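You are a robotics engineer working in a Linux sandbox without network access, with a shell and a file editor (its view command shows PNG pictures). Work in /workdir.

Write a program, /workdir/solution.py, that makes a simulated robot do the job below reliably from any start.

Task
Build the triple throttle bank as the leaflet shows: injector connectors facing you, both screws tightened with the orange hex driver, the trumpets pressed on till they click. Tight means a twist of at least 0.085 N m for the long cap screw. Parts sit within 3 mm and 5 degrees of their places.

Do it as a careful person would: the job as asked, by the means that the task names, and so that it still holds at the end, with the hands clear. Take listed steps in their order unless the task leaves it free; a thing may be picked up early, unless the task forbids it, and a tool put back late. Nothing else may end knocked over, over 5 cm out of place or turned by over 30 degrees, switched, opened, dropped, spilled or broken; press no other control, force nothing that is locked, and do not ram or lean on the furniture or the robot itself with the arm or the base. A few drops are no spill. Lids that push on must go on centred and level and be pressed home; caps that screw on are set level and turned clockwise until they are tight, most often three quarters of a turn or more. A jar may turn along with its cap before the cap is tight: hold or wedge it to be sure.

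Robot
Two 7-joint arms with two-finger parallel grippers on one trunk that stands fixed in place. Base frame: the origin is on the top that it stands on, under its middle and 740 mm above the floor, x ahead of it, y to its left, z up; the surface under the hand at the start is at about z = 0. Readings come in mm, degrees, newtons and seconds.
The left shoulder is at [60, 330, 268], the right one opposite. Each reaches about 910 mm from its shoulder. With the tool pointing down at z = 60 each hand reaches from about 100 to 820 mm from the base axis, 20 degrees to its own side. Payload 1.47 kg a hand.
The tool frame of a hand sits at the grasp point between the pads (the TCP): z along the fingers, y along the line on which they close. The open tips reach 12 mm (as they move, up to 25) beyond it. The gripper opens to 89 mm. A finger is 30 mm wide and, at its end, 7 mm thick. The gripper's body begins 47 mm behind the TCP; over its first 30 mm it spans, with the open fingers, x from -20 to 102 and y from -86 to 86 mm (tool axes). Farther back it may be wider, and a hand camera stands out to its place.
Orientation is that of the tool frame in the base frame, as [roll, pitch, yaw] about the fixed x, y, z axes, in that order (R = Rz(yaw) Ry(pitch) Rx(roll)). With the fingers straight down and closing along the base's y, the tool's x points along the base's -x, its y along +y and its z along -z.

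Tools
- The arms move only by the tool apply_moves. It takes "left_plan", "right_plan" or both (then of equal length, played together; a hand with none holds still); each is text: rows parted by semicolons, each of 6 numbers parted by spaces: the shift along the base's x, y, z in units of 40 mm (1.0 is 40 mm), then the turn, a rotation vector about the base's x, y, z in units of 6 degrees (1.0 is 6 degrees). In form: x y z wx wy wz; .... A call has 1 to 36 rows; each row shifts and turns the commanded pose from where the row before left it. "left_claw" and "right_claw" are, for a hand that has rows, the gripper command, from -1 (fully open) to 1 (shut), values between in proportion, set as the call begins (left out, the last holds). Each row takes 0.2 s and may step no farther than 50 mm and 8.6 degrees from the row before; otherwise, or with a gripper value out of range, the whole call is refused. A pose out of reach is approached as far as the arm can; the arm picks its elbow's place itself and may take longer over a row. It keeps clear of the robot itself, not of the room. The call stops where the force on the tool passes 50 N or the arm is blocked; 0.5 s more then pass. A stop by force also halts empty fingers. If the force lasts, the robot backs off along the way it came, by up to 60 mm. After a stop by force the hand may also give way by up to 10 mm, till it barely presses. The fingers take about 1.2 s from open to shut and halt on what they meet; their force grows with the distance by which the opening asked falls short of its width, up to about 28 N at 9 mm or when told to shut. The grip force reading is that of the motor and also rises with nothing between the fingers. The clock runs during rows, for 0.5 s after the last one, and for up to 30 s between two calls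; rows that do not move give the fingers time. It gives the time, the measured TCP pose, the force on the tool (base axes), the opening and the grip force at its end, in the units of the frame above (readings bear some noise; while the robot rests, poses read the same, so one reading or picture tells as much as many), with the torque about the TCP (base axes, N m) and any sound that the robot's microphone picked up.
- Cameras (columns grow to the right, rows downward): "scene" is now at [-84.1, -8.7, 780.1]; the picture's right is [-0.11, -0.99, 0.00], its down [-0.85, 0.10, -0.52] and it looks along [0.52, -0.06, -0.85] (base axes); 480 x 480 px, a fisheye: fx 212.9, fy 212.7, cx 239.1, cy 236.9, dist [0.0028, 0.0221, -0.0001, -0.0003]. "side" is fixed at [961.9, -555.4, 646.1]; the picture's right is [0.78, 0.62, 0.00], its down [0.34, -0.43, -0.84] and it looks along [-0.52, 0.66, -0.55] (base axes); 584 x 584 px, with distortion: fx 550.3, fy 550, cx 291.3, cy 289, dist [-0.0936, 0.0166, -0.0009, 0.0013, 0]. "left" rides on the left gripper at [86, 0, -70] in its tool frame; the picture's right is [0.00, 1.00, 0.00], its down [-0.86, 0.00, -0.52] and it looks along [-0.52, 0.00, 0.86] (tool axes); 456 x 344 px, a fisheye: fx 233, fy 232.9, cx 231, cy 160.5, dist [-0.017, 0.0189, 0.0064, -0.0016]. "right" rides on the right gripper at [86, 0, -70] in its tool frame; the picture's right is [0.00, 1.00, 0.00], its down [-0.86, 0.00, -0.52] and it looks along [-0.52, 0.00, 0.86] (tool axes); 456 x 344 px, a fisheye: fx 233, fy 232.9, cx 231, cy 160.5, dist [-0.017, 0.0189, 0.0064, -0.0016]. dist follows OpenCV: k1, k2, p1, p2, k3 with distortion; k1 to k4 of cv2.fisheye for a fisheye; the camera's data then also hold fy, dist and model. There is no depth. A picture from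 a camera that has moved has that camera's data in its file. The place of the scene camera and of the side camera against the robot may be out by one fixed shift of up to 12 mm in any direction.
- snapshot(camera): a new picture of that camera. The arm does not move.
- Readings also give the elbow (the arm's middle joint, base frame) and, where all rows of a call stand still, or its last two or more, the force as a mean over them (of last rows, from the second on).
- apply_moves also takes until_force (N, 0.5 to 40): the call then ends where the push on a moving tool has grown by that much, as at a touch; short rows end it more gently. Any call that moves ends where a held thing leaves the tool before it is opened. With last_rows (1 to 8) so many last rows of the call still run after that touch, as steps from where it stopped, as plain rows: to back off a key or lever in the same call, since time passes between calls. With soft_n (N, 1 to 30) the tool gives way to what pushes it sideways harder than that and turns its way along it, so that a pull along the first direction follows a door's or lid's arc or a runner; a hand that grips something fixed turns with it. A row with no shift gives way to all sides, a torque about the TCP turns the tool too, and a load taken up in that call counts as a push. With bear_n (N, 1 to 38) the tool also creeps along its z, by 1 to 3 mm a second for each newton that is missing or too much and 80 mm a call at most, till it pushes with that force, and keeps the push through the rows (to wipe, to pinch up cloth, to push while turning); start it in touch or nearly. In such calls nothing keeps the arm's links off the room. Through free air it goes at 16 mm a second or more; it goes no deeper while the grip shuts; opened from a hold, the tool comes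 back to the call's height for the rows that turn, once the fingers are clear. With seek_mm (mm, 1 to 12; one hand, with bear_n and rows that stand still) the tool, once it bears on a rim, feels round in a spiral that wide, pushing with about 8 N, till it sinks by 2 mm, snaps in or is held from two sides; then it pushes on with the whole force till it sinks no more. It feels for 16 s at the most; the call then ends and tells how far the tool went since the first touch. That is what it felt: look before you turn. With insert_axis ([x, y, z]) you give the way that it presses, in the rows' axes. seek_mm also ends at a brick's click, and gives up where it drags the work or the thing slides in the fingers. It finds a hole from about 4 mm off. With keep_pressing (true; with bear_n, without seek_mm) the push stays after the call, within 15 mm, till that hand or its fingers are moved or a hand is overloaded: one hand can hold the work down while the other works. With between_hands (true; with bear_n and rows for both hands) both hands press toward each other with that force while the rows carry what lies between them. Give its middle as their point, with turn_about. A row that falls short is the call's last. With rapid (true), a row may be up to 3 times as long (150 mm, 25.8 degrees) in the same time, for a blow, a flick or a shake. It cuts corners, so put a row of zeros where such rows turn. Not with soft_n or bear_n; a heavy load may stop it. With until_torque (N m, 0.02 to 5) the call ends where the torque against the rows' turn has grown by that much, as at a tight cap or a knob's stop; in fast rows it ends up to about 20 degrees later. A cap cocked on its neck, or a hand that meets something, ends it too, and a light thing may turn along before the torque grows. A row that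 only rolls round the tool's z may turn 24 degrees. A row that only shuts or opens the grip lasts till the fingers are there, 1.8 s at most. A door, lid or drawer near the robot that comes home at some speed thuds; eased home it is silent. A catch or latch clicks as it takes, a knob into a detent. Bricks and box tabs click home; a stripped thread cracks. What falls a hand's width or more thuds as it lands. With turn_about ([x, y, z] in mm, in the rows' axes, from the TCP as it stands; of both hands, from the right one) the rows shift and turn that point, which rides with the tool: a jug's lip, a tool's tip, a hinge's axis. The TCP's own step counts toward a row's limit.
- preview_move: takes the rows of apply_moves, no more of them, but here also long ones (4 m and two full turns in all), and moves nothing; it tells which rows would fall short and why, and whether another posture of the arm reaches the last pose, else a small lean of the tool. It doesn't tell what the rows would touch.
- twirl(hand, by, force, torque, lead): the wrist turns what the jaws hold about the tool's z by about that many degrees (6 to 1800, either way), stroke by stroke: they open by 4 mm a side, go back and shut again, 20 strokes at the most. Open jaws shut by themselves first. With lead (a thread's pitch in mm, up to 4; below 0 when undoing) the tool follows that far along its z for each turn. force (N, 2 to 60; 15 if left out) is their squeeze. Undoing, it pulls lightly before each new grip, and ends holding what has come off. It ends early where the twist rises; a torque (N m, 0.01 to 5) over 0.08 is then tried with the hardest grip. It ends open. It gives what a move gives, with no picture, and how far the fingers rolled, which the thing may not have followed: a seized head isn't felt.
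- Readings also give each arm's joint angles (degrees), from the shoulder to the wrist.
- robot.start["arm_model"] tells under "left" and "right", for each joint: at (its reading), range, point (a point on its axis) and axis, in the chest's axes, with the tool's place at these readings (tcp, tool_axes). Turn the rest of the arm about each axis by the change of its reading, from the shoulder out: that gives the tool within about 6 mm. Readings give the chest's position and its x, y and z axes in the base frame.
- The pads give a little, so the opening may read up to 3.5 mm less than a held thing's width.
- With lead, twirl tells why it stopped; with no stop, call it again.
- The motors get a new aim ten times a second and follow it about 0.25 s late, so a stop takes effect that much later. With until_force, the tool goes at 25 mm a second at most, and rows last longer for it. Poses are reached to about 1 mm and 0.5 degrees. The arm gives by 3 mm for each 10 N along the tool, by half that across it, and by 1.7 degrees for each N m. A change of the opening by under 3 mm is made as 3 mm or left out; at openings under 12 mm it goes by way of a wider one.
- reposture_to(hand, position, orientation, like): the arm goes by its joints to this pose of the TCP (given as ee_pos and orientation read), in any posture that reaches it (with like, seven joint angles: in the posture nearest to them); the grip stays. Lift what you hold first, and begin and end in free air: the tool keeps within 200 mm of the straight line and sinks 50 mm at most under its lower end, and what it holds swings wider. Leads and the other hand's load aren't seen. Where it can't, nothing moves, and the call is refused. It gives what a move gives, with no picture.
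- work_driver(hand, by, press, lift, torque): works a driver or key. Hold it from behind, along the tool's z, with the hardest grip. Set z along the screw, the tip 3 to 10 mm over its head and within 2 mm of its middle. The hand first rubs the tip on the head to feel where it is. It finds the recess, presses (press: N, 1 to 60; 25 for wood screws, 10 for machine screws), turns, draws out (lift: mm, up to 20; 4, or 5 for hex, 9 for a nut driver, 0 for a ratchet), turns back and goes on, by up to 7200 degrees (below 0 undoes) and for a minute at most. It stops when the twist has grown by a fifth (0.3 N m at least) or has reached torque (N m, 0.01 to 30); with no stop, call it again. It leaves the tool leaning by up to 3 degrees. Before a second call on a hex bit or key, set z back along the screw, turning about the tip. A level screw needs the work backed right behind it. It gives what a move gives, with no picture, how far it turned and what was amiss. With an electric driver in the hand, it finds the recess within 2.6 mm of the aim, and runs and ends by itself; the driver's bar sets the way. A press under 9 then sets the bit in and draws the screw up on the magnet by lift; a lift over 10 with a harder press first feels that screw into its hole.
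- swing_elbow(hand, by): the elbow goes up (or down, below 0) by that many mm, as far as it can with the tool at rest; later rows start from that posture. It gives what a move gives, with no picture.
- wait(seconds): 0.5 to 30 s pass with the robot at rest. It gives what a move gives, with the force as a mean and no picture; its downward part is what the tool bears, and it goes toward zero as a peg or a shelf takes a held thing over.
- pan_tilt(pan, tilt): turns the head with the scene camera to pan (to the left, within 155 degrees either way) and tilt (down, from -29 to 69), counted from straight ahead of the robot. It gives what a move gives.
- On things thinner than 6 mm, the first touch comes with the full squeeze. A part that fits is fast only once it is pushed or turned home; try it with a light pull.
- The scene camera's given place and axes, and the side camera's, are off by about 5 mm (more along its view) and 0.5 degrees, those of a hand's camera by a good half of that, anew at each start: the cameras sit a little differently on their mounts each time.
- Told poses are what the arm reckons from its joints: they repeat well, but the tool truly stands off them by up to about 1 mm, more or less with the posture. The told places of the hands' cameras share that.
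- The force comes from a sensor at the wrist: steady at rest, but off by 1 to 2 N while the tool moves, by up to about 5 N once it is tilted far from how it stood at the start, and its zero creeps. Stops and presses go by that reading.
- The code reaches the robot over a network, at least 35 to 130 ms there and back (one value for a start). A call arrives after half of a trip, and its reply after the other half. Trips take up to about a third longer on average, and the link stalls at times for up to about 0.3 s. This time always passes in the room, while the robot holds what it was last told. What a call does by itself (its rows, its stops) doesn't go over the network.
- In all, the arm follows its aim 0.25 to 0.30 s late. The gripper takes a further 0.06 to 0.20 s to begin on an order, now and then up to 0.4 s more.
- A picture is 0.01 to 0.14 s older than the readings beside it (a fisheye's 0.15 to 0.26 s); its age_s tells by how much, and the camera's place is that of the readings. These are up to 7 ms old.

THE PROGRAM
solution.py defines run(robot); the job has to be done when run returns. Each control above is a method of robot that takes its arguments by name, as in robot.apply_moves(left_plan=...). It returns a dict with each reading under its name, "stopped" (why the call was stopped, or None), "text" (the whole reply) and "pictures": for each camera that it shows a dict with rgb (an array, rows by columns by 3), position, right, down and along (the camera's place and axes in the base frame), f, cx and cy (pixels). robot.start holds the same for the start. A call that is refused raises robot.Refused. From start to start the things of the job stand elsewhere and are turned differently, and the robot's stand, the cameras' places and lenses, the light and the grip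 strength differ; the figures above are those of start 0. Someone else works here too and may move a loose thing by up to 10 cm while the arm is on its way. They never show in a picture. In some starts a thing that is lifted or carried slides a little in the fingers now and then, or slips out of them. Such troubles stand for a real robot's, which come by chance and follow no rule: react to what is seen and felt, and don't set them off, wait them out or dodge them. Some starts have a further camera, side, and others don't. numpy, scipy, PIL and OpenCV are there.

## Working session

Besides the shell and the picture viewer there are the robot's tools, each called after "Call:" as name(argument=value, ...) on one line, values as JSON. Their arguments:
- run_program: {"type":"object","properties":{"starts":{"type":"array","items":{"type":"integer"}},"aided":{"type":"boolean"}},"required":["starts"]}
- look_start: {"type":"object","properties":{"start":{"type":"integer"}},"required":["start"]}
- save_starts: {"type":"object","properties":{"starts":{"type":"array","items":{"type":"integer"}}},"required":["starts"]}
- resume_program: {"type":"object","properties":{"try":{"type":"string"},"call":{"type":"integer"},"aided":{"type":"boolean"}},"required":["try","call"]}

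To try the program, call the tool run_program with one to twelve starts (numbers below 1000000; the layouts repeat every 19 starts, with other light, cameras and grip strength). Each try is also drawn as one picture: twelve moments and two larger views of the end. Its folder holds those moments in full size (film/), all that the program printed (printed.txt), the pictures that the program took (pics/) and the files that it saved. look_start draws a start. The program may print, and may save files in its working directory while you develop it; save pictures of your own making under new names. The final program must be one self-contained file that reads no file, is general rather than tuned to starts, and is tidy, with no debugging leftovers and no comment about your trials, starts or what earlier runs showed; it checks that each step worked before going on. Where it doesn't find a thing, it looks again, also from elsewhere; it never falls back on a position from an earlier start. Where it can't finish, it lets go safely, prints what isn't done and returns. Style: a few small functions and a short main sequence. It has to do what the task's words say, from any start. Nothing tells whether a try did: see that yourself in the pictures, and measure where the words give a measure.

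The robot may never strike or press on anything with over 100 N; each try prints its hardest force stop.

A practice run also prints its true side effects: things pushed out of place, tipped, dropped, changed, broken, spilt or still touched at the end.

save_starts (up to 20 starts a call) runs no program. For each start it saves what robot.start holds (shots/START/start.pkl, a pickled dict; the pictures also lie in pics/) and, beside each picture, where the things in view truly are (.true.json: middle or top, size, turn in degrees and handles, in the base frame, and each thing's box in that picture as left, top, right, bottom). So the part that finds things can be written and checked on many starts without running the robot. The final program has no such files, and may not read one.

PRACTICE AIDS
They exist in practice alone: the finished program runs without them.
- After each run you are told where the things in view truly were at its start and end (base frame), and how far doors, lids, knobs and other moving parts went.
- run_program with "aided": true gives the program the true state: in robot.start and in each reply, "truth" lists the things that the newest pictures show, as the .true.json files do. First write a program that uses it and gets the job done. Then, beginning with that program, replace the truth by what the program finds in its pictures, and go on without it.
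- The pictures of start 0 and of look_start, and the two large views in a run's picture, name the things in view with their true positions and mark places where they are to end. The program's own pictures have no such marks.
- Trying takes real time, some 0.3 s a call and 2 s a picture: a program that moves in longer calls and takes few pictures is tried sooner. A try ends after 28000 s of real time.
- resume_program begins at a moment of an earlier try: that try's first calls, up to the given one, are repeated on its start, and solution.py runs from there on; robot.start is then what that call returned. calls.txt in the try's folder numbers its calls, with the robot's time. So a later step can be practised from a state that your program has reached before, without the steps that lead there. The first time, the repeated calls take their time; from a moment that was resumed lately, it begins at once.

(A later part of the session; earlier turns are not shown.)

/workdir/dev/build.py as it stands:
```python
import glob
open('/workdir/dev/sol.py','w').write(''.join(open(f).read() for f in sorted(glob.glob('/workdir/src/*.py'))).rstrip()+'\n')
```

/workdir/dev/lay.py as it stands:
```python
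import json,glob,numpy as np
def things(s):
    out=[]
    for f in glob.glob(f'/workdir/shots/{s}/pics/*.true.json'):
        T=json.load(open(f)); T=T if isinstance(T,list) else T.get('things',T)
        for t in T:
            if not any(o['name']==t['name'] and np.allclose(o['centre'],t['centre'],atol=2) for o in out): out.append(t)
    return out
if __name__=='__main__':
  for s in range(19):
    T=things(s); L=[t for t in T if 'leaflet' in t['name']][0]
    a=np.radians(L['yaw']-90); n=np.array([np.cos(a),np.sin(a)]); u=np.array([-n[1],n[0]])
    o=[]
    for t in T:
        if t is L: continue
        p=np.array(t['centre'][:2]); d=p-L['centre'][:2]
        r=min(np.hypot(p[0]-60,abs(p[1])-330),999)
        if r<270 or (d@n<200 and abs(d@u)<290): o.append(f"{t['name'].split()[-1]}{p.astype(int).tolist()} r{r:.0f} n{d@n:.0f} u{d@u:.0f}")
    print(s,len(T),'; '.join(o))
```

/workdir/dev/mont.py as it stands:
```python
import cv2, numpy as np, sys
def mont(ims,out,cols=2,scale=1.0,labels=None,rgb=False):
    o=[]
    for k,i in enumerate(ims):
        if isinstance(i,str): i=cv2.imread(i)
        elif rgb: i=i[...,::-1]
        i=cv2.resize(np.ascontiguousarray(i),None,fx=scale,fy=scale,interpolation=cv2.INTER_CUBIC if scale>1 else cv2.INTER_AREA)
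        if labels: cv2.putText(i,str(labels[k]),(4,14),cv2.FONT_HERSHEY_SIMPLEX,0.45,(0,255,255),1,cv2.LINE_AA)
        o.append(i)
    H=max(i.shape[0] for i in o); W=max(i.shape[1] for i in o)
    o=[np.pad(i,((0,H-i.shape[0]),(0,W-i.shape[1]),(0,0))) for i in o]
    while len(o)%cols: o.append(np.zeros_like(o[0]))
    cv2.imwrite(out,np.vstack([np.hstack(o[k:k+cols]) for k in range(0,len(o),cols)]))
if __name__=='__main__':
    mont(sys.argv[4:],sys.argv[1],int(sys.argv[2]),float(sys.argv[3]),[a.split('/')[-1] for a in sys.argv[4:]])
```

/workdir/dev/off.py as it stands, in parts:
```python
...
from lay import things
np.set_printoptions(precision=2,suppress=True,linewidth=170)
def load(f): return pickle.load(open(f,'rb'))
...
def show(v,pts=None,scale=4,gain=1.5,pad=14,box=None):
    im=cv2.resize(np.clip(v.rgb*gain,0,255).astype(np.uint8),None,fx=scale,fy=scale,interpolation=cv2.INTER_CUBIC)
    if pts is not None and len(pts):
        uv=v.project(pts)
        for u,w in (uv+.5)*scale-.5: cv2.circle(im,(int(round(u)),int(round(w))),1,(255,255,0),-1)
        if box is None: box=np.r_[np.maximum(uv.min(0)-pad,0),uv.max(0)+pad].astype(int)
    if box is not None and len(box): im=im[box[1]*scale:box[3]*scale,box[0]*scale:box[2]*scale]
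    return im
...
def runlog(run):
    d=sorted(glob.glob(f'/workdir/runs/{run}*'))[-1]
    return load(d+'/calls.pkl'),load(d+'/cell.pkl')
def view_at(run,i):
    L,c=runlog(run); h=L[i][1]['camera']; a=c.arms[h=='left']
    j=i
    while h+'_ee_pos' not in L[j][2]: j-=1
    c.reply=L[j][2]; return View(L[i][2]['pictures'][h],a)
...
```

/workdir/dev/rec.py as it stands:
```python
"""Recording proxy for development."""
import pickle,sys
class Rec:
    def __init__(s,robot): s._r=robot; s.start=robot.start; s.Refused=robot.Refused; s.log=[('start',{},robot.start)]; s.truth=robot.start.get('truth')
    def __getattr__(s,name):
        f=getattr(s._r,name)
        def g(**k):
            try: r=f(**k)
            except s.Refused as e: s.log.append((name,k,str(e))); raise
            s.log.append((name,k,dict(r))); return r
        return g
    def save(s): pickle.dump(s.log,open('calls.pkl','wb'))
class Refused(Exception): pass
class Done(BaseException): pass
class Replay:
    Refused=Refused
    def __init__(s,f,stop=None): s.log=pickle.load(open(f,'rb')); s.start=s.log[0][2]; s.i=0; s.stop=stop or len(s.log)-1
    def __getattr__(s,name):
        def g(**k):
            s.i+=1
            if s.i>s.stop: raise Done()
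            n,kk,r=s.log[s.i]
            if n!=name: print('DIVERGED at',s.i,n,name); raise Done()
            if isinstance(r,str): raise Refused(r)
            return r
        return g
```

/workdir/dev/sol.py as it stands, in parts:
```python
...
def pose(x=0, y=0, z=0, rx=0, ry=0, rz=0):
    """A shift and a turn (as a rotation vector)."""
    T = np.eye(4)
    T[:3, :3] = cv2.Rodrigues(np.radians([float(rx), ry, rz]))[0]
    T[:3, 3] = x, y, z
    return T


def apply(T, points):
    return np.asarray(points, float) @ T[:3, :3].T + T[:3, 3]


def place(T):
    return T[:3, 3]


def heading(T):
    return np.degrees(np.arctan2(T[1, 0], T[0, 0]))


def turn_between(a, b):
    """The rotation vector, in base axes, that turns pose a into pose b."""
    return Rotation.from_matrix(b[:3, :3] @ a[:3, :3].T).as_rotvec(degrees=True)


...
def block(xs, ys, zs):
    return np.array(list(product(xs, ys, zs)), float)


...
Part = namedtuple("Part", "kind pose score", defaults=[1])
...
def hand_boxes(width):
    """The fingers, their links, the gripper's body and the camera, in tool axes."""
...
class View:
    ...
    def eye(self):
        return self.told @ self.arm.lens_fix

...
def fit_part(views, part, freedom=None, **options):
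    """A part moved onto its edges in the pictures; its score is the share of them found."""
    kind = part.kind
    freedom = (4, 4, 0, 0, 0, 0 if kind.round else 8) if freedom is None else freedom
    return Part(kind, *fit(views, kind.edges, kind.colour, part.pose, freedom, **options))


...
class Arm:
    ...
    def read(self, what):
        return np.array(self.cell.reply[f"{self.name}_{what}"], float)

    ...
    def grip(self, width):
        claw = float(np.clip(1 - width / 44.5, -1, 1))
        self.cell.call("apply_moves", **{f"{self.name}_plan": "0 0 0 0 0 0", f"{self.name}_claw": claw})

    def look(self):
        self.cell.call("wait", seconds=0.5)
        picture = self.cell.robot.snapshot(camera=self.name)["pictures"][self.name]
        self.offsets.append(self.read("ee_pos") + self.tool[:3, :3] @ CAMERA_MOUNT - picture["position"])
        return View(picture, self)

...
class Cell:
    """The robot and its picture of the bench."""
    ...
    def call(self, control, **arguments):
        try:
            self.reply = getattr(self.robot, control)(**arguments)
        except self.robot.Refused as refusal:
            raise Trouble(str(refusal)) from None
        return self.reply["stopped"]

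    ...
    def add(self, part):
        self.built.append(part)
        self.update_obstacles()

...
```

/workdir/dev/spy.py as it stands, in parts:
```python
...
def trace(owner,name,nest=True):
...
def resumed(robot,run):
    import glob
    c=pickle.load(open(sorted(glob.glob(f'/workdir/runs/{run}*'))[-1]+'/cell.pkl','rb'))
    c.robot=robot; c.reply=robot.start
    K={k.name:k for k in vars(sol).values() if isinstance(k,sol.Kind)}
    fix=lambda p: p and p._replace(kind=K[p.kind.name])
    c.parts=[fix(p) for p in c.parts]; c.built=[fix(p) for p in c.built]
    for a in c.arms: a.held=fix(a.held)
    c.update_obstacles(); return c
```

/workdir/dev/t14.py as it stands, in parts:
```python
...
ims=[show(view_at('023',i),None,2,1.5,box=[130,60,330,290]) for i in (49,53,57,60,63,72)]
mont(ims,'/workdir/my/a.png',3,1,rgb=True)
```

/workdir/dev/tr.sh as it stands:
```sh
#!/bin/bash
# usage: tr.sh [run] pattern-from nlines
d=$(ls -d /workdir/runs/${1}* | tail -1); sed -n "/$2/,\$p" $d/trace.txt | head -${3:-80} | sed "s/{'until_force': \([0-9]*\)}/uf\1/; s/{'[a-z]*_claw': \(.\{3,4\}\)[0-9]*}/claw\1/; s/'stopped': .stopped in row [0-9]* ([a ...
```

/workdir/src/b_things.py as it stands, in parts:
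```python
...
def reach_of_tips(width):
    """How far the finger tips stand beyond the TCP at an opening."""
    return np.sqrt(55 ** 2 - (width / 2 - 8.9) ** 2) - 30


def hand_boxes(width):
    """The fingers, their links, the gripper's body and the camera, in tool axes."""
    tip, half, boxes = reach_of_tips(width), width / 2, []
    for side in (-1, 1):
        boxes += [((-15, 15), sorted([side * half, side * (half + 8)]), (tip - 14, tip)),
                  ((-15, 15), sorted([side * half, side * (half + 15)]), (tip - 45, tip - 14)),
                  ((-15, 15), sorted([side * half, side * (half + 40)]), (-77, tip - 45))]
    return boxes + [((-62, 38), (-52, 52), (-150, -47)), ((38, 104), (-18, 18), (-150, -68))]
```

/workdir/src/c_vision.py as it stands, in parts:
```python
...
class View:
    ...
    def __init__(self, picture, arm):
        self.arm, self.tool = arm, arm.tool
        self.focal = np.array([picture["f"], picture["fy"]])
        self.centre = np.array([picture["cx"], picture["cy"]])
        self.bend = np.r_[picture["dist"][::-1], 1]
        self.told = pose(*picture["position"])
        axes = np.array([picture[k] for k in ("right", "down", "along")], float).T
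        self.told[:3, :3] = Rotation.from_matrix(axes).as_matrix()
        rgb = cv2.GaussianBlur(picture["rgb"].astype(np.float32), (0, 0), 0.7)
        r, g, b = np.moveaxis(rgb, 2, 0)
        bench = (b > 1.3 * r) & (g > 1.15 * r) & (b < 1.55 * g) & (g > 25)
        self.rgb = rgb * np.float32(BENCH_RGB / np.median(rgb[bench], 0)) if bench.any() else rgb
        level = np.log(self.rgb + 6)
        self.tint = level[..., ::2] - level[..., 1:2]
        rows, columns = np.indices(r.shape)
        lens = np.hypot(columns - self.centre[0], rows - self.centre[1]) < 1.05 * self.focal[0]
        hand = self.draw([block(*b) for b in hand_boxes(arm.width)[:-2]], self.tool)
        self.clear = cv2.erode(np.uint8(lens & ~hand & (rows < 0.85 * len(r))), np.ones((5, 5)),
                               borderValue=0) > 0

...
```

```bash
cd /workdir && grep -n "HELD\|> take" runs/024_start0/trace.txt | awk '{print $1,$2,$3,$4,$5,$6,$7,$8,$9,$10,$11,$12,$13}' | cut -c1-110 | head -30; sed -n 246,268p runs/024_start0/trace.txt | sed "s/'stopped': 'stopped in row \([0-9]*\) ([a-z]* hand): the force on the tool/row \1/" | cut -c1-170; python3 - <<'E'
import sys; sys.path.insert(0,'dev')
from off import *
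L,c=runlog('024_start0')
ims=[]
idx=[i for i,(n,k,r) in enumerate(L) if n=='snapshot' and i>30]
import re
held=[int(m) for m in re.findall(r'#(\d+) HELD',open('runs/024_start0/trace.txt').read())]
kinds=re.findall(r'#\d+ HELD (\w+)',open('runs/024_start0/trace.txt').read())
seen=set(); top=[];bot=[]
for i,k in zip(held,kinds):
    if k in seen or k=='driver': continue
    seen.add(k); j=idx[idx.index(i)-1]
    top.append(show(view_at('024_start0',j),None,3,box=(186,100,276,270),gain=1.6)); bot.append(show(view_at('024_start0',i),None,3,box=(186,100,276,270),gain=1.6))
cv2.imwrite('my/a.png',cv2.cvtColor(np.vstack([np.hstack(top),np.hstack(bot)]),cv2.COLOR_RGB2BGR))
E
```

```text
71: > take right seal[606.5 -121.0 -0.0 h0.0] s1.00    
91: #89 HELD seal err(tool) [-0.6 0.4 0.3] tilt 0 dyaw w 21.7
158: > take right seal[576.2 -82.5 -0.0 h-0.0] s1.00    
178: #154 HELD seal err(tool) [-0.1 0.1 0.2] tilt 0 dyaw w 22.0
224: > take right seal[519.5 -140.6 -0.0 h-0.0] s1.00    
246: #203 HELD seal err(tool) [0.7 0.1 0.3] tilt 0 dyaw w 22.0
290: > take right injector[441.1 -90.8 0.0 h9.2] s0.85    
311: #249 HELD injector err(tool) [ 0. -0.1 -0.6] tilt 0 dyaw 1
344: > take right injector[479.8 -301.8 0.0 h33.2] s0.83    
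360: #283 HELD injector err(tool) [ 0.3 -0.4 0.3] tilt 0 dyaw 2
398: > take right injector[305.8 -249.0 0.0 h-156.0] s0.96    
412: #321 HELD injector err(tool) [-1.3 -0.3 -0.7] tilt 0 dyaw -3 w
445: > take left spacer[560.1 47.4 -0.0 h0.0] s0.95    
463: #357 HELD spacer err(tool) [ 0.4 -0.5 -0.4] tilt 0 dyaw w
496: > take right spacer[385.4 -101.8 0.0 h-0.0] s1.00    
514: #393 HELD spacer err(tool) [ 1.1 0. -0.3] tilt 0 dyaw w
563: > take left rail[604.9 71.1 0.0 h0.2] s0.69    
580: #444 HELD rail err(tool) [-0.1 -2.2 -0.1] tilt 0 dyaw 0 w
623: > take left screw[489.1 346.2 4.0 h-0.0] s1.00    
641: #492 HELD screw err(tool) [ 2. -0.6 -0.1] tilt 1 dyaw w
669: > take left screw[488.8 302.6 4.0 h-0.0] s1.00    
691: #528 HELD screw err(tool) [ 1.9 -0.3 0.3] tilt 1 dyaw w
722: > take left driver[569.1 424.3 4.0 h30.1] s0.98    
738: #560 HELD driver err(tool) [ 0.9 -0.4 -0.6] tilt 0 dyaw -29
770: #587 HELD driver err(tool) [ 0.7 -1.1 -1.1] tilt 1 dyaw -29
  #203 HELD seal err(tool) [0.7 0.1 0.3] tilt 0 dyaw  w 22.0
  = fit_part () seal[450.3 155.1 59.3 h-14.9] s0.96 -> seal[447.2 155.1 56.0 h-14.9 t2.0] s0.96
  = fit_body () [449.9 75.1 -0.0 h-0.0] -> ([449.6 75.1 -0.0 h0.1] 0.74)
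< offer [450.4 155.2 76.0 h0.2]
> feel_in right [450.4 155.2 76.0 h0.2] 4 9 4
  #204 244s apply r [450.0 154.9 81.4 h0.2] F [0.  0.5 0.1] w 22.0 {'until_force': 8} 
  #205 245s apply r [450.0 155.0 82.7 h0.2] F [0. 0. 0.] w 22.0 {'until_force': 8} 
  #206 247s apply r [450.7 155.6 77.1 h0.2] F [-0.3 -0.1  2.9] w 22.0 {'until_force': 4} 
> let_go right 14
  #207 248s apply r [450.5 155.6 74.9 h0.2] F [0.1 0.5 0.2] w 30.8 {'right_claw': 0.3033707865168539} 
  #208 249s apply r [450.3 155.6 88.9 h0.2] F [0.  0.3 0.4] w 30.8  
< let_go seal[449.8 155.6 46.1 h-14.9] s0.96
#209 251s apply r [450.3 155.6 88.7 h0.2] F [-0.2  0.2  0.2] w 0.0 {'right_claw': 1.0} 
> press right 57 22
  #210 255s apply r [451.8 156.5 77.3 h0.2] F [0.8 0.4 2.5] w 0.0 {'until_force': 22} {row 17 passed its limit at 50 N (the readings are from after the stop); the command
< press 52.98
#211 256s apply r [450.5 156.5 84.0 h0.2] F [ 0.2  0.7 -0.2] w 0.0  
> press right 57 4
  #212 258s apply r [451.2 156.2 80.6 h0.2] F [0.1 0.5 0.9] w 0.0 {'until_force': 4} {'stopped': "stopped in row 6 (right hand): the force on the tool changed by as much 
< press 56.28
#213 258s apply r [451.1 155.6 88.6 h0.2] F [ 0.3  0.5 -0.3] w 0.0  
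#214 260s apply r [450.4 155.7 120.9 h0.2] F [-0.2  0.5  0. ] w 0.0  
> confirm right seal [0.0 80.0 45.0 h0.0]
```

View /workdir/my/a.png

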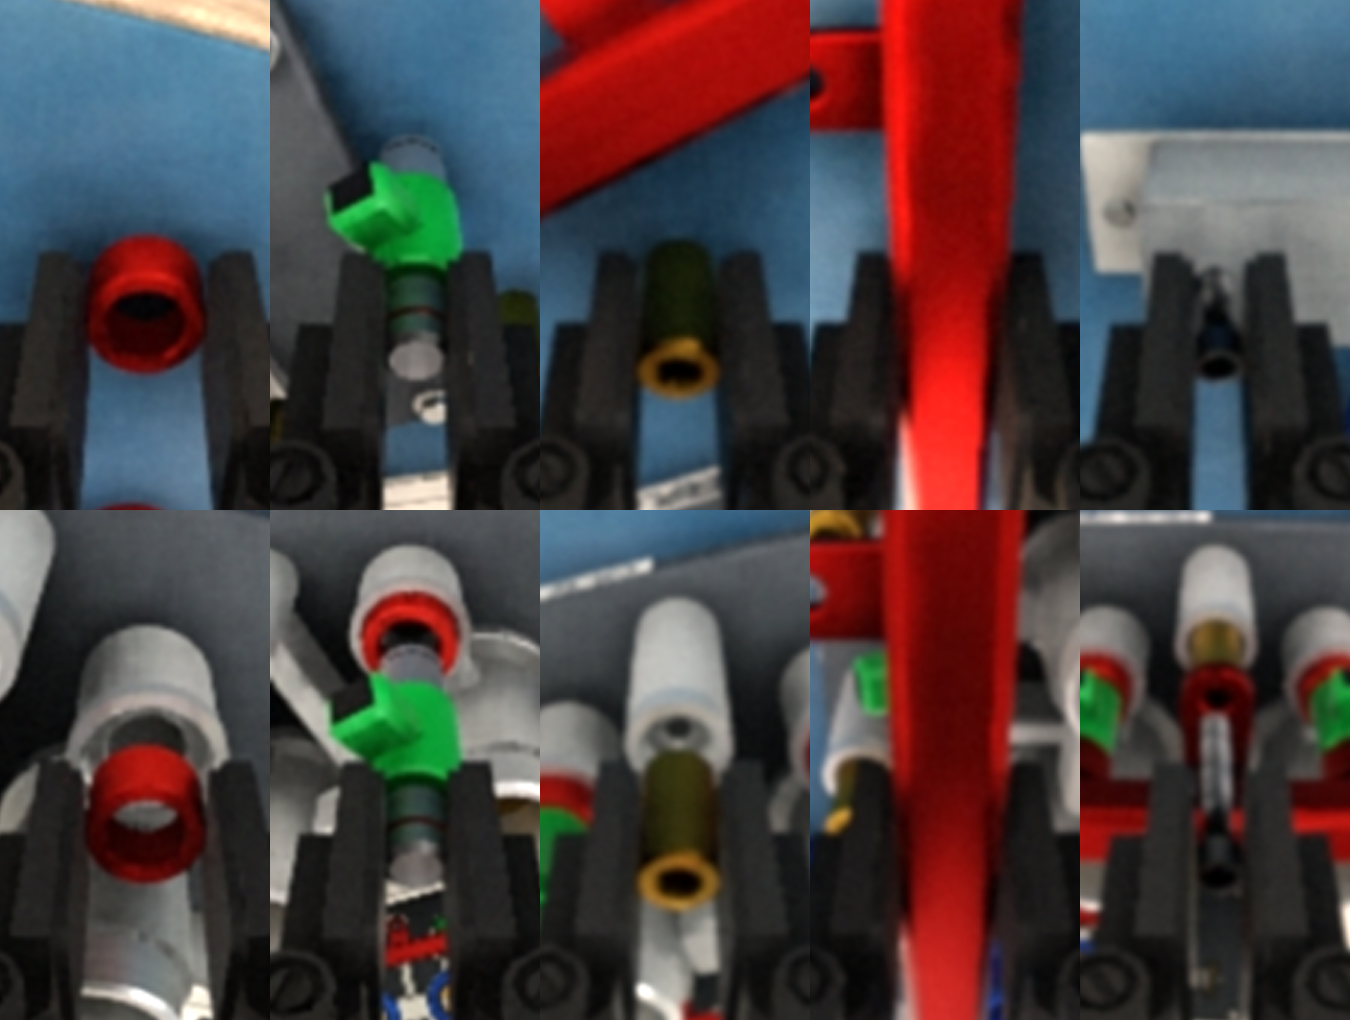

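```bash
cd /workdir && for s in 0 1 3 10; do echo == $s; grep -A1 "> press\|> confirm.*seal" runs/024_start$s/trace.txt | grep -v "^--\|> press\|> confirm" | sed "s/'stopped': .stopped in row \([0-9]*\) ([a-z]* hand): the force on the tool \(.\{8\}\).*/row \1 \2/" | cut -c1-150; done; python3 - <<'E'
import sys; sys.path.insert(0,'dev')
from off import *
L,c=runlog('024_start0')
print(L[210][2]['stopped']); print(L[212][2]['stopped'])
print([t for t in L[0][2]['truth'] if 'leaflet' in t['name']])
E
```

```text
== 0
  #99 130s apply r [451.0 -3.8 79.2 h14.8] F [-1.  -0.2  4.4] w 0.0 {'until_force': 22} {row 20 changed 
  #101 133s apply r [450.1 -4.8 80.5 h14.8] F [0.  0.7 0.7] w 0.0 {'until_force': 4} {row 6 changed 
  #105 look TRUE seal [450.0, -5.0, 51.0] y160.0 t0
  #164 201s apply r [449.5 76.0 80.9 h-14.9] F [-1.2  0.7  4.3] w 0.0 {'until_force': 22} {row 18 changed 
  #166 204s apply r [449.9 74.3 81.5 h-15.0] F [0.  0.3 0.9] w 0.0 {'until_force': 4} {row 6 changed 
  #170 look TRUE seal [450.0, 75.0, 52.0] y-159.0 t1
  #210 255s apply r [451.8 156.5 77.3 h0.2] F [0.8 0.4 2.5] w 0.0 {'until_force': 22} {row 17 passed i
  #212 258s apply r [451.2 156.2 80.6 h0.2] F [0.1 0.5 0.9] w 0.0 {'until_force': 4} {row 6 changed 
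  #216 look TRUE seal [450.0, 155.0, 51.0] y155.0 t0
== 1
  #100 117s apply r [451.1 -104.4 82.5 h15.0] F [-1.3 -1.1  3.4] w 0.0 {'until_force': 22} {row 16 changed 
  #102 120s apply r [451.0 -104.6 82.9 h15.0] F [-0.1 -0.7  1.9] w 0.0 {'until_force': 4} {row 8 changed 
  #104 125s apply r [450.8 -105.1 80.3 h15.0] F [-1.1 -1.   3. ] w 0.0 {'until_force': 30} {row 17 passed i
  #106 128s apply r [451.2 -104.9 81.6 h15.0] F [ 0.  -0.4  1. ] w 0.0 {'until_force': 4} {row 6 changed 
  #110 look TRUE seal [450.0, -105.0, 51.0] y-162.0 t0
  #145 172s apply r [451.9 -24.4 79.8 h-15.1 t0.4] F [ 0.6 -0.8  4. ] w 0.0 {'until_force': 22} {row 16 changed 
  #147 174s apply r [450.3 -25.1 81.5 h-15.2] F [ 0.1 -0.7  0.8] w 0.0 {'until_force': 4} {row 6 changed 
  #151 look TRUE seal [451.0, -25.0, 51.0] y180.0 t0
  #191 224s apply r [450.5 55.3 80.2 h0.4] F [-1.7 -1.8  4.8] w 0.0 {'until_force': 22} {row 20 changed 
  #193 227s apply r [450.2 54.2 81.8 h0.4] F [ 0.  -0.3  0.7] w 0.0 {'until_force': 4} {row 7 changed 
  #197 look TRUE seal [450.0, 55.0, 51.0] y-154.0 t0
== 3
  #86 112s apply r [451.2 -104.1 81.8 h14.9 t0.3] F [-1.3 -1.   4.5] w 0.0 {'until_force': 22} {row 17 changed 
  #88 114s apply r [450.1 -104.8 82.2 h14.9] F [-0.5 -0.3  0.8] w 0.0 {'until_force': 4} {row 7 changed 
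  #90 120s apply r [453.0 -103.5 79.4 h14.8 t0.4] F [-0.2 -1.   5.8] w 0.0 {'until_force': 30} {row 21 changed 
  #92 122s apply r [450.5 -104.7 81.2 h14.9] F [-0.2 -0.4  0.7] w 0.0 {'until_force': 4} {row 4 changed 
  #96 look TRUE seal [450.0, -105.0, 51.0] y80.0 t0
  #126 164s apply r [452.3 -23.9 82.2 h15.0] F [-1.5 -1.7  4.3] w 0.0 {'until_force': 22} {row 17 changed 
  #128 167s apply r [451.5 -23.9 82.8 h15.0] F [-0.7 -0.7  1.1] w 0.0 {'until_force': 4} {row 7 changed 
  #130 173s apply r [453.1 -23.0 79.8 h15.0] F [-1.  -0.8  5.3] w 0.0 {'until_force': 30} {row 20 changed 
  #132 175s apply r [451.5 -23.8 81.2 h15.0] F [-0.3 -0.6  0.5] w 0.0 {'until_force': 4} {row 5 changed 
  #136 look TRUE seal [450.0, -25.0, 51.0] y74.0 t0
== 10
  #93 115s apply r [450.5 -102.9 79.6 h14.9] F [-0.4 -0.6  3.6] w 0.0 {'until_force': 22} {row 17 changed 
  #95 118s apply r [449.3 -103.7 81.1 h14.9] F [ 0.2 -0.5  0.4] w 0.0 {'until_force': 4} {row 7 changed 
  #99 look TRUE seal [450.0, -105.0, 51.0] y-57.0 t0
  #144 173s apply r [450.8 -25.1 81.4 h15.0] F [-2.3 -2.   4.6] w 0.0 {'until_force': 22} {row 18 changed 
  #146 175s apply r [450.6 -25.3 82.1 h15.0 t0.4] F [-0.4 -0.4  0.5] w 0.0 {'until_force': 4} {row 7 changed 
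  #148 180s apply r [451.8 -24.5 79.4 h15.0] F [-1.3 -1.8  4.6] w 0.0 {'until_force': 30} {row 19 passed i
  #150 183s apply r [451.7 -24.9 80.9 h15.0 t0.4] F [-0.5 -0.9  0.7] w 0.0 {'until_force': 4} {row 5 changed 
  #154 look TRUE seal [450.0, -25.0, 51.0] y-85.0 t0
  #218 274s apply r [451.1 55.9 81.3 h0.0 t0.3] F [-0.9 -2.1  3.5] w 0.0 {'until_force': 22} {row 16 changed 
  #220 277s apply r [450.7 55.5 81.9 h0.0 t0.4] F [-0.1 -0.9  0.2] w 0.0 {'until_force': 4} {row 7 changed 
  #222 282s apply r [451.0 56.6 79.1 h0.0 t0.3] F [-0.9 -1.8  5.9] w 0.0 {'until_force': 30} {row 20 changed 
  #224 285s apply r [450.9 55.4 80.9 h0.0 t0.3] F [ 0.2 -0.8  0.6] w 0.0 {'until_force': 4} {row 6 changed 
  #228 look TRUE seal [450.0, 55.0, 51.0] y119.0 t0
stopped in row 17 (right hand): the force on the tool passed its limit at 50 N (the readings are from after the stop); the commanded pose is now the measured one
stopped in row 6 (right hand): the force on the tool changed by as much as was asked; the commanded pose now lies on the row's line, as far along as the tool got
[{'name': 'triple bank leaflet', 'centre': [227.0, 3.0, 133.0], 'size': [420.0, 193.0, 265.0], 'yaw': 83.0, 'tilt': 0, 'foot_top_z': [0.0, 265.0]}]
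```

```bash
cd /workdir && dev/tr.sh 024_start1 "HELD injector" 14 170; grep -n "HELD" runs/024_start1/trace.txt | cut -c1-100;  grep -n "50 N" runs/024_start1/trace.txt | cut -c1-160
```

```text
#249 HELD injector err(tool) [-0.  -0.1  0.4] tilt 0 dyaw 2 w 12.0
= fit_part () injector[449.8 -106.2 67.4 h-0.1 t0.3] s0.82 -> injector[449.9 -108.3 68.9 h-0.1 t0.6] s0.94
= fit_body () [450.1 -25.8 0.0 h-0.1] -> ([449.8 -25.5 0.0 h0.0] 0.89)
< offer [449.7 -105.7 114.6 h-90.9]
> feel_in right [449.7 -105.7 114.6 h-90.9] 22 2
#250 316s r [450.0 -106.1 138.3 h-91.0] F [ 0.2 -0.6 -0.5] w 12.0 uf8 
#251 316s r [449.9 -105.2 139.5 h-91.0] F [ 0.1 -0.8 -0.7] w 12.0 uf8 
#252 317s r [449.9 -106.2 139.3 h-91.0] F [ 0.3 -0.9 -0.8] w 12.0 uf8 
#253 318s r [449.9 -106.1 139.4 h-91.0] F [ 0.4 -0.8 -0.8] w 12.0 uf8 
#254 322s r [449.8 -105.1 114.9 h-91.0] F [-0.5 -1.2  2.4] w 12.0 uf6 
> let_go right 40
#255 323s r [449.8 -105.3 113.8 h-91.0 t0.3] F [ 0.2 -0.9  0. ] w 20.8 claw0.52 
#256 325s r [449.5 -105.1 154.1 h-91.0 t0.3] F [ 0.4 -0.8 -0.2] w 20.8  
< let_go injector[449.7 -105.3 35.3 h-0.1 t0.3] s0.82
92:  #90 HELD seal err(tool) [ 0.5 -1.1 -0.2] tilt 0 dyaw  w 22.0
160:  #135 HELD seal err(tool) [-0.5 -0.  -0. ] tilt 0 dyaw  w 22.0
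229:  #185 HELD seal err(tool) [-0.2  0.1  0. ] tilt 0 dyaw  w 22.0
285:  #222 HELD injector err(tool) [-3.2 -0.3  5.8] tilt 5 dyaw 1 w 12.1
117:  #104 125s apply r [450.8 -105.1 80.3 h15.0] F [-1.1 -1.   3. ] w 0.0 {'until_force': 30} {'stopped': 'stopped in row 17 (right hand): the force on the too
```

```bash
cd /workdir && cat > dev/e1.py <<'E'
import sol,spy,pickle
from sol import *
def run(robot):
    cell=Cell(robot); arm=cell.arms[0]; out=[]
    side=robot.start['pictures']['side']; al=np.array(side['along']); r=np.array(side['right']); d=np.array(side['down'])
    for (x,y,z) in ((r,d*0,None),):
        pass
    # tool z along the picture's down, tool y along its right
    for turn,widths in ((0,(0,28,45,70)),(90,(28,))):
        T=np.eye(4); T[:3,2]=d; T[:3,1]=r; T[:3,0]=np.cross(r,d); T[:3,3]=np.array(side['position'])+430*al+80*d
        T=T@pose(rz=turn)
        ang=Rotation.from_matrix(T[:3,:3]).as_euler('xyz',degrees=True)
        try: cell.call('reposture_to',hand='right',position=place(T).tolist(),orientation=ang.tolist())
        except Trouble as e: print(e); continue
        for w in widths:
            arm.grip(w); cell.call('wait',seconds=0.5)
            out.append((arm.tool,arm.width,robot.snapshot(camera='side')['pictures']['side']))
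    pickle.dump(out,open('hand.pkl','wb'))
E
cat > solution.py <<'E'
import sys; sys.path.insert(0,'/workdir/dev')
from e1 import run
E
```

```text
(no output)
```

Call:
run_program(starts=[0])

```text
start 0: the program ran to its end; ended at 20 s after 17 calls; force stops 0; side effects: none; picture: runs/025_start0/film.png
truly, at the start (base frame, mm): seat seal middle [520.0, -141.0, 6.0], turned 170.0 degrees; rail injector middle [486.0, -298.0, 34.0], turned 125.0 degrees; seat seal middle [526.0, -53.0, 6.0], turned -125.0 degrees; rail injector middle [448.0, -90.0, 34.0], turned 101.0 degrees; seat seal middle [607.0, -121.0, 6.0], turned 161.0 degrees; rail injector middle [300.0, -252.0, 34.0], turned -69.0 degrees; rail spacer middle [560.0, 48.0, 15.0], turned -28.0 degrees; rail spacer middle [385.0, -102.0, 15.0], turned -65.0 degrees; fuel rail middle [617.0, 83.0, 16.0], turned 91.0 degrees; long cap screw middle [490.0, 303.0, 30.0], turned 90.0 degrees; long cap screw middle [490.0, 347.0, 30.0], turned 90.0 degrees; intake trumpet middle [409.0, 280.0, 23.0], turned 95.0 degrees; intake trumpet middle [471.0, 534.0, 23.0], turned 142.0 degrees; intake trumpet middle [527.0, 221.0, 23.0], turned -44.0 degrees; triple bank leaflet middle [227.0, 3.0, 133.0], turned 83.0 degrees; large hex driver middle [570.0, 425.0, 80.0], turned 90.0 degrees
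truly, at the end (base frame, mm): seat seal middle [520.0, -141.0, 6.0], turned 170.0 degrees; rail injector middle [486.0, -298.0, 34.0], turned 125.0 degrees; seat seal middle [526.0, -53.0, 6.0], turned -125.0 degrees; rail injector middle [448.0, -90.0, 34.0], turned 101.0 degrees; seat seal middle [607.0, -121.0, 6.0], turned 161.0 degrees; rail injector middle [300.0, -252.0, 34.0], turned -69.0 degrees; rail spacer middle [560.0, 48.0, 15.0], turned -28.0 degrees; rail spacer middle [385.0, -102.0, 15.0], turned -65.0 degrees; fuel rail middle [617.0, 83.0, 16.0], turned 91.0 degrees; long cap screw middle [490.0, 303.0, 30.0], turned 90.0 degrees; intake trumpet middle [409.0, 280.0, 23.0], turned 95.0 degrees; intake trumpet middle [471.0, 534.0, 23.0], turned 142.0 degrees; intake trumpet middle [527.0, 221.0, 23.0], turned -44.0 degrees; large hex driver middle [570.0, 425.0, 80.0], turned 90.0 degrees; triple bank leaflet middle [227.0, 3.0, 133.0], turned 83.0 degrees
```

```bash
cd /workdir && cat > dev/t15.py <<'E'
import sys; sys.path.insert(0,'dev')
from off import *
out=load('runs/025_start0/hand.pkl'); ims=[]
for tool,w,p in out:
    K=np.array([[p['f'],0,p['cx']],[0,p['fy'],p['cy']],[0,0,1]]); R=np.array([p['right'],p['down'],p['along']],float)
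    def proj(P): return cv2.projectPoints((apply(tool,P)-p['position'])@R.T,np.zeros(3),np.zeros(3),K,np.array(p['dist']))[0][:,0]
    s=1.6; im=cv2.resize(np.clip(p['rgb']*1.4,0,255).astype(np.uint8),None,fx=s,fy=s,interpolation=cv2.INTER_CUBIC)
    for b in hand_boxes(w):
        h=cv2.convexHull(np.int32(proj(block(*b))*s)); cv2.polylines(im,[h],True,(255,255,0),1)
    ims.append(im[150:700,250:690])
print(len(ims))
mont(ims,'my/a.png',3,rgb=True)
E
python3 dev/t15.py
```

```text
5
```

View /workdir/my/a.png

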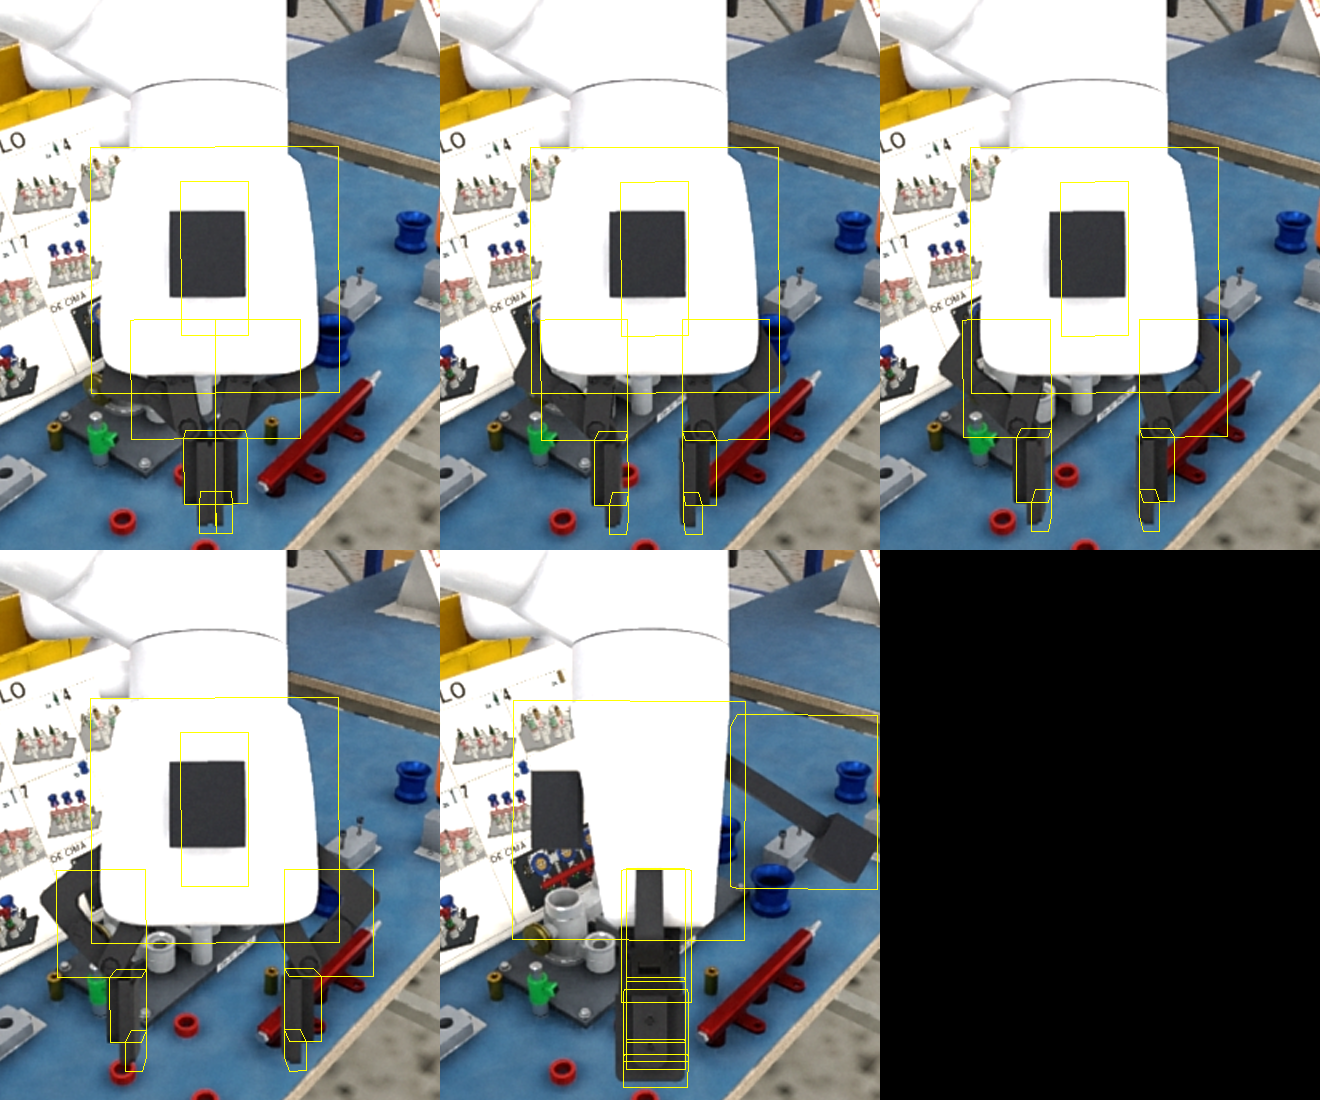

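```bash
cd /workdir && python3 - <<'E'
import re
s=open('src/b_things.py').read()
a=s.index('def hand_boxes'); 
s=s[:a]+'''def finger_boxes(width):
    """The fingers and their links, in tool axes."""
    tip = reach_of_tips(width)
    return [((-x, x), sorted([side * width / 2, side * (width / 2 + thick)]), (-85, tip - short))
            for x, thick, short in ((15, 8, 0), (15, 14, 14), (15, 32, 48), (9, 56 - 0.11 * width, 60))
            for side in (-1, 1)]


def hand_boxes(width):
    """The fingers, the gripper's body and the camera, in tool axes."""
    return finger_boxes(width) + [((-30, 30), (-53, 53), (-90, -47)), ((-38, 38), (-53, 53), (-160, -90)),
                                  ((-63, 0), (-20, 20), (-140, -83)), ((0, 104), (-18, 18), (-150, -68))]


'''
open('src/b_things.py','w').write(s)
s=open('src/c_vision.py').read()
s=s.replace("for b in hand_boxes(arm.width)[:-2]]","for b in finger_boxes(arm.width)]")
open('src/c_vision.py','w').write(s)
E
cat > dev/t16.py <<'E'
import sys; sys.path.insert(0,'dev')
from off import *
if __name__=='__main__':
  for run in ('024_start0','024_start1','024_start3','024_start10'):
    L,c=runlog(run)
    print(run,place(c.body),[(np.round(place(f.pose)[:2]-place(c.body)[:2]).tolist(),round(heading(f.pose)),f.size.round().tolist()) for f in c.fixtures])
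E
python3 dev/t16.py; python3 dev/lay.py
```

```text
024_start0 [449.16  74.52  -0.  ] [([121.0, 351.0], 90, [64.0, 40.0]), ([39.0, 250.0], 90, [106.0, 44.0]), ([-63.0, -299.0], 90, [172.0, 44.0])]
024_start1 [450.21 -25.49   0.  ] [([120.0, 351.0], 90, [64.0, 40.0]), ([38.0, 250.0], 90, [106.0, 44.0]), ([-64.0, -299.0], 90, [172.0, 48.0])]
024_start3 [449.42 -24.99  -0.  ] [([121.0, 351.0], 90, [64.0, 40.0]), ([40.0, 250.0], 90, [106.0, 42.0]), ([-64.0, -301.0], 90, [172.0, 46.0])]
024_start10 [450.21 -25.49   0.  ] [([120.0, 351.0], 90, [64.0, 40.0]), ([38.0, 250.0], 90, [106.0, 44.0]), ([-64.0, -299.0], 90, [172.0, 48.0])]
0 16 injector[300, -252] r252 n104 u-244; spacer[385, -102] r397 n170 u-85
1 16 injector[199, -340] r139 n43 u-323; trumpet[333, -104] r354 n173 u-85; trumpet[241, 312] r182 n73 u329
2 16 seal[221, -348] r162 n-40 u-271; trumpet[285, 290] r229 n101 u354
3 16 seal[345, -168] r328 n123 u-226; trumpet[315, 335] r255 n155 u277
4 16 injector[333, -167] r318 n153 u-139; trumpet[372, 252] r322 n177 u281
5 16 injector[281, -400] r232 n66 u-374; seal[351, -201] r318 n150 u-180; spacer[350, -127] r354 n154 u-106; trumpet[289, 310] r230 n124 u334
6 16 seal[334, -172] r316 n155 u-149; injector[235, -394] r186 n41 u-364
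7 16 injector[300, -322] r240 n145 u-277; spacer[316, -110] r338 n146 u-64; trumpet[384, 202] r348 n192 u252; trumpet[276, 266] r225 n80 u308; trumpet[267, 416] r224 n60 u457
8 16 seal[332, -153] r325 n152 u-185; trumpet[273, 294] r216 n93 u262
9 16 injector[322, -237] r278 n142 u-176; trumpet[311, 331] r251 n131 u392
10 16 injector[249, -178] r243 n12 u-259; seal[193, -354] r135 n-47 u-434; injector[300, -314] r241 n61 u-396; trumpet[412, 244] r362 n183 u160
11 16 spacer[368, -242] r320 n91 u-282; spacer[238, -402] r192 n-73 u-406; trumpet[283, 325] r223 n146 u288
12 16 spacer[238, -310] r179 n27 u-286; trumpet[371, 221] r330 n197 u235
13 16 injector[323, -315] r263 n157 u-238; seal[305, -433] r266 n167 u-357; trumpet[281, 233] r241 n-7 u287
14 16 injector[322, -122] r335 n92 u-254; seal[376, -95] r394 n146 u-226; injector[261, -161] r263 n32 u-294; trumpet[415, 388] r360 n177 u257; trumpet[277, 415] r233 n38 u282
15 16 seal[341, -192] r313 n171 u-207; injector[317, -125] r329 n149 u-139; spacer[232, -316] r173 n58 u-327; trumpet[332, -36] r401 n167 u-51
16 16 injector[213, -321] r153 n46 u-277; trumpet[281, 393] r230 n52 u440
17 16 seal[233, -431] r200 n47 u-444; seal[258, -260] r210 n77 u-274; spacer[326, -87] r360 n151 u-103
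18 16 injector[268, -324] r208 n66 u-390; spacer[343, 38] r407 n148 u-30; trumpet[266, 402] r218 n77 u336
```

```bash
cd /workdir && cat > dev/t17.py <<'E'
import sys; sys.path.insert(0,'dev')
from off import *
import re,os
K={k.name:k for k in vars(sol).values() if isinstance(k,Kind)}
def cases(runs):
    for run in runs:
        txt=open(f'runs/{run}/trace.txt').read().split('\n'); last=None; intake=False
        for n,l in enumerate(txt):
            if '> take' in l: intake=True
            m=re.search(r'-> (\w+)\[(\S+) (\S+) (\S+) h([-\d.]+)',l)
            if intake and m and 'fit_part' in l:
                j=int(re.search(r'#(\d+)',txt[n-1]).group(1)); intake=False
                x,y,z,h=map(float,m.groups()[1:]); last=(j,Part(K[m.group(1)],pose(x,y,z,rz=h)))
            m=re.search(r'#(\d+) HELD (\w+) err.tool. (\[.*\]) tilt (\d+)',l)
            if m and last:
                v0=view_at(run,last[0]); held=last[1]._replace(pose=inv(v0.tool)@last[1].pose)
                yield run,int(m.group(1)),v0,held,view_at(run,int(m.group(1))),m.group(3)+' t'+m.group(4)
if __name__=='__main__':
  for run,i,v0,held,v,tr in sorted(cases(['024_start0','024_start1','024_start3','024_start10']),key=lambda c:c[3].kind.name):
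    k=held.kind; out=''
    for vv in (v0,v):
        pads=pose(k.grip.aside,0,reach_of_tips(k.grip.width)-6)
        seen=fit_part([vv],held._replace(pose=vv.tool@held.pose),(0.3,0.3,6,0,6,0),axes=vv.tool@pads,reach=10)
        D=inv(pads)@inv(vv.tool)@seen.pose@inv(held.pose)@pads
        out+=f' | d {place(D)} tilt {turn_between(np.eye(4),D)[1]:5.1f} foot {place(inv(vv.tool)@seen.pose)-place(held.pose)} s{seen.score:.2f}'
    print(run[4:],i,k.name,tr,out)
E
sed -i 's/precision=2/precision=1/' dev/off.py; python3 dev/t17.py
```

```text
Traceback (most recent call last):
  File "/workdir/dev/t17.py", line 19, in <module>
    for run,i,v0,held,v,tr in sorted(cases(['024_start0','024_start1','024_start3','024_start10']),key=lambda c:c[3].kind.name):
                              ~~~~~~^^^^^^^^^^^^^^^^^^^^^^^^^^^^^^^^^^^^^^^^^^^^^^^^^^^^^^^^^^^^^^^^^^^^^^^^^^^^^^^^^^^^^^^^^^^
  File "/workdir/dev/t17.py", line 16, in cases
    v0=view_at(run,last[0]); held=last[1]._replace(pose=inv(v0.tool)@last[1].pose)
  File "/workdir/dev/off.py", line 49, in view_at
    L,c=runlog(run); h=L[i][1]['camera']; a=c.arms[h=='left']
                       ~~~~~~~^^^^^^^^^^
KeyError: 'camera'
```

```bash
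cd /workdir && sed -i "s|d=sorted(glob.glob(f'/workdir/runs/{run}\*'))\[-1\]|d=sorted(glob.glob(f'/workdir/runs/{run}*'))[0]|" dev/off.py && sed -i 's/| tail -1)/| head -1)/' dev/tr.sh && sed -i "s|sorted(glob.glob(f'/workdir/runs/{run}\*'))\[-1\]|sorted(glob.glob(f'/workdir/runs/{run}*'))[0]|" dev/spy.py && python3 dev/t17.py
```

```text
start0 560 driver [ 0.9 -0.4 -0.6] t0  | d [-0.  0.  0.] tilt   0.2 foot [0.3 0.  0. ] s0.91 | d [-0.   0.1  0. ] tilt   0.2 foot [0.3 0.1 0. ] s0.97
start0 587 driver [ 0.7 -1.1 -1.1] t1  | d [-0.  0.  0.] tilt   0.2 foot [0.3 0.  0. ] s0.91 | d [-0.  -0.3 -0. ] tilt  -0.6 foot [-1.1 -0.3 -0. ] s0.97
start0 249 injector [ 0.  -0.1 -0.6] t0  | d [ 0.1 -0.   0.4] tilt  -1.0 foot [-1.  -0.   0.4] s0.82 | d [0.  0.  0.1] tilt  -0.5 foot [-0.5  0.   0.1] s0.74
start0 283 injector [ 0.3 -0.4  0.3] t0  | d [0.  0.1 0. ] tilt  -0.4 foot [-0.4  0.1  0.1] s0.73 | d [0.  0.2 0.2] tilt  -0.3 foot [-0.3  0.2  0.2] s0.74
start0 321 injector [-1.3 -0.3 -0.7] t0  | d [0. 0. 0.] tilt  -0.4 foot [-0.3  0.  -0. ] s0.94 | d [-0.  -0.2 -0.7] tilt  -0.7 foot [-0.8 -0.2 -0.7] s0.90
start1 222 injector [-3.2 -0.3  5.8] t5  | d [-0.  -0.1  2.9] tilt  -2.2 foot [-2.4 -0.1  2.8] s0.93 | d [ 0.  -0.2  7.1] tilt  -6.3 foot [-6.7 -0.2  6.8] s0.97
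start10 249 injector [-0.  -0.1  0.4] t0  | d [ 0.1 -0.1 -0.6] tilt   1.2 foot [ 1.3 -0.1 -0.6] s0.76 | d [ 0.1 -0.2  0.4] tilt   0.9 foot [ 1.1 -0.2  0.4] s0.91
start10 297 injector [-1.  -0.5 -0. ] t1  | d [ 0. -0.  0.] tilt  -0.1 foot [-0.1 -0.   0. ] s0.76 | d [-0.   0.2 -0.1] tilt   0.4 foot [ 0.4  0.2 -0.1] s0.77
start0 444 rail [-0.1 -2.2 -0.1] t0  | d [ 1.1 -0.1 -2.4] tilt  -0.2 foot [ 1.1 -0.1 -2.4] s0.81 | d [ 1.1  0.1 -2.9] tilt  -0.1 foot [ 1.   0.1 -2.9] s0.75
start0 492 screw [ 2.  -0.6 -0.1] t1  | d [ 0.  -0.1  0. ] tilt  -0.1 foot [-0.1 -0.1  0. ] s1.00 | d [ 0.   0.2 -0.5] tilt  -0.0 foot [-0.   0.2 -0.5] s0.93
start0 528 screw [ 1.9 -0.3  0.3] t1  | d [-0.  -0.   0.1] tilt   1.9 foot [ 1.6 -0.   0. ] s1.00 | d [ 0.  -0.1 -0.2] tilt  -0.7 foot [-0.5 -0.1 -0.2] s0.93
start0 89 seal [-0.6  0.4  0.3] t0  | d [-0.9 -0.   5.2] tilt -21.3 foot [-5.6 -0.   4.3] s1.00 | d [-1.   0.1  5.3] tilt -20.6 foot [-5.5  0.1  4.5] s1.00
start0 154 seal [-0.1  0.1  0.2] t0  | d [-0.6  0.3  3.3] tilt -15.3 foot [-3.7  0.3  2.8] s1.00 | d [-0.5  0.3  2.7] tilt -11.7 foot [-2.9  0.3  2.4] s1.00
start0 203 seal [0.7 0.1 0.3] t0  | d [-0.2 -0.  -0.2] tilt   2.9 foot [ 0.4 -0.  -0.2] s0.96 | d [-0.4 -0.   1.7] tilt  -7.0 foot [-1.8 -0.   1.5] s1.00
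start1 90 seal [ 0.5 -1.1 -0.2] t0  | d [-0.9 -0.2  5.3] tilt -21.1 foot [-5.6 -0.2  4.2] s1.00 | d [-0.8 -0.1  5.2] tilt -21.0 foot [-5.5 -0.1  4.1] s1.00
start1 135 seal [-0.5 -0.  -0. ] t0  | d [-0.7  0.   4.2] tilt -17.8 foot [-4.7  0.   3.6] s1.00 | d [-0.9 -0.1  5.2] tilt -20.4 foot [-5.4 -0.1  4.3] s1.00
start1 185 seal [-0.2  0.1  0. ] t0  | d [-0.9  0.1  4.9] tilt -20.5 foot [-5.5  0.1  4.2] s1.00 | d [-0.7 -0.   4.8] tilt -21.6 foot [-5.6 -0.   3.9] s1.00
start3 80 seal [-1.1  0.5  0.1] t0  | d [-0.8  0.5  5. ] tilt -20.5 foot [-5.4  0.5  4.1] s1.00 | d [-0.8  0.4  5. ] tilt -20.3 foot [-5.3  0.4  4.2] s1.00
start3 116 seal [-0.6 -1.5 -0. ] t0  | d [-0.2 -0.1  0.8] tilt  -2.7 foot [-0.8 -0.1  0.8] s0.96 | d [-0.6 -0.4  3.3] tilt -12.8 foot [-3.2 -0.4  2.8] s0.96
start10 83 seal [ 0.9 -2.2  0.2] t0  | d [-0.1  0.2 -0.1] tilt   2.0 foot [ 0.4  0.2 -0.1] s0.86 | d [-0.  -0.1 -0.4] tilt   4.6 foot [ 1.  -0.1 -0.5] s0.76
start10 138 seal [ 0.  -0.7  0.1] t0  | d [-0.3 -0.1  1.1] tilt  -4.1 foot [-1.2 -0.1  1. ] s1.00 | d [-0.2  0.1 -1.1] tilt   4.2 foot [ 0.7  0.1 -1.1] s0.90
start10 212 seal [ 0.6 -1.8  0.1] t0  | d [-0.3 -0.1  1.1] tilt  -4.4 foot [-1.2 -0.1  1. ] s1.00 | d [-0.9 -0.4  4.7] tilt -21.0 foot [-5.2 -0.4  3.7] s1.00
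start0 357 spacer [ 0.4 -0.5 -0.4] t0  | d [ 0.  -0.  -0.1] tilt   0.5 foot [ 0.2 -0.  -0.1] s0.96 | d [ 0.   0.1 -0.2] tilt   0.4 foot [ 0.1  0.1 -0.2] s1.00
start0 393 spacer [ 1.1  0.  -0.3] t0  | d [ 0.   0.1 -0.3] tilt  -2.0 foot [-0.7  0.1 -0.3] s1.00 | d [ 0.   0.1 -0.2] tilt  -2.9 foot [-1.   0.1 -0.2] s0.93
```

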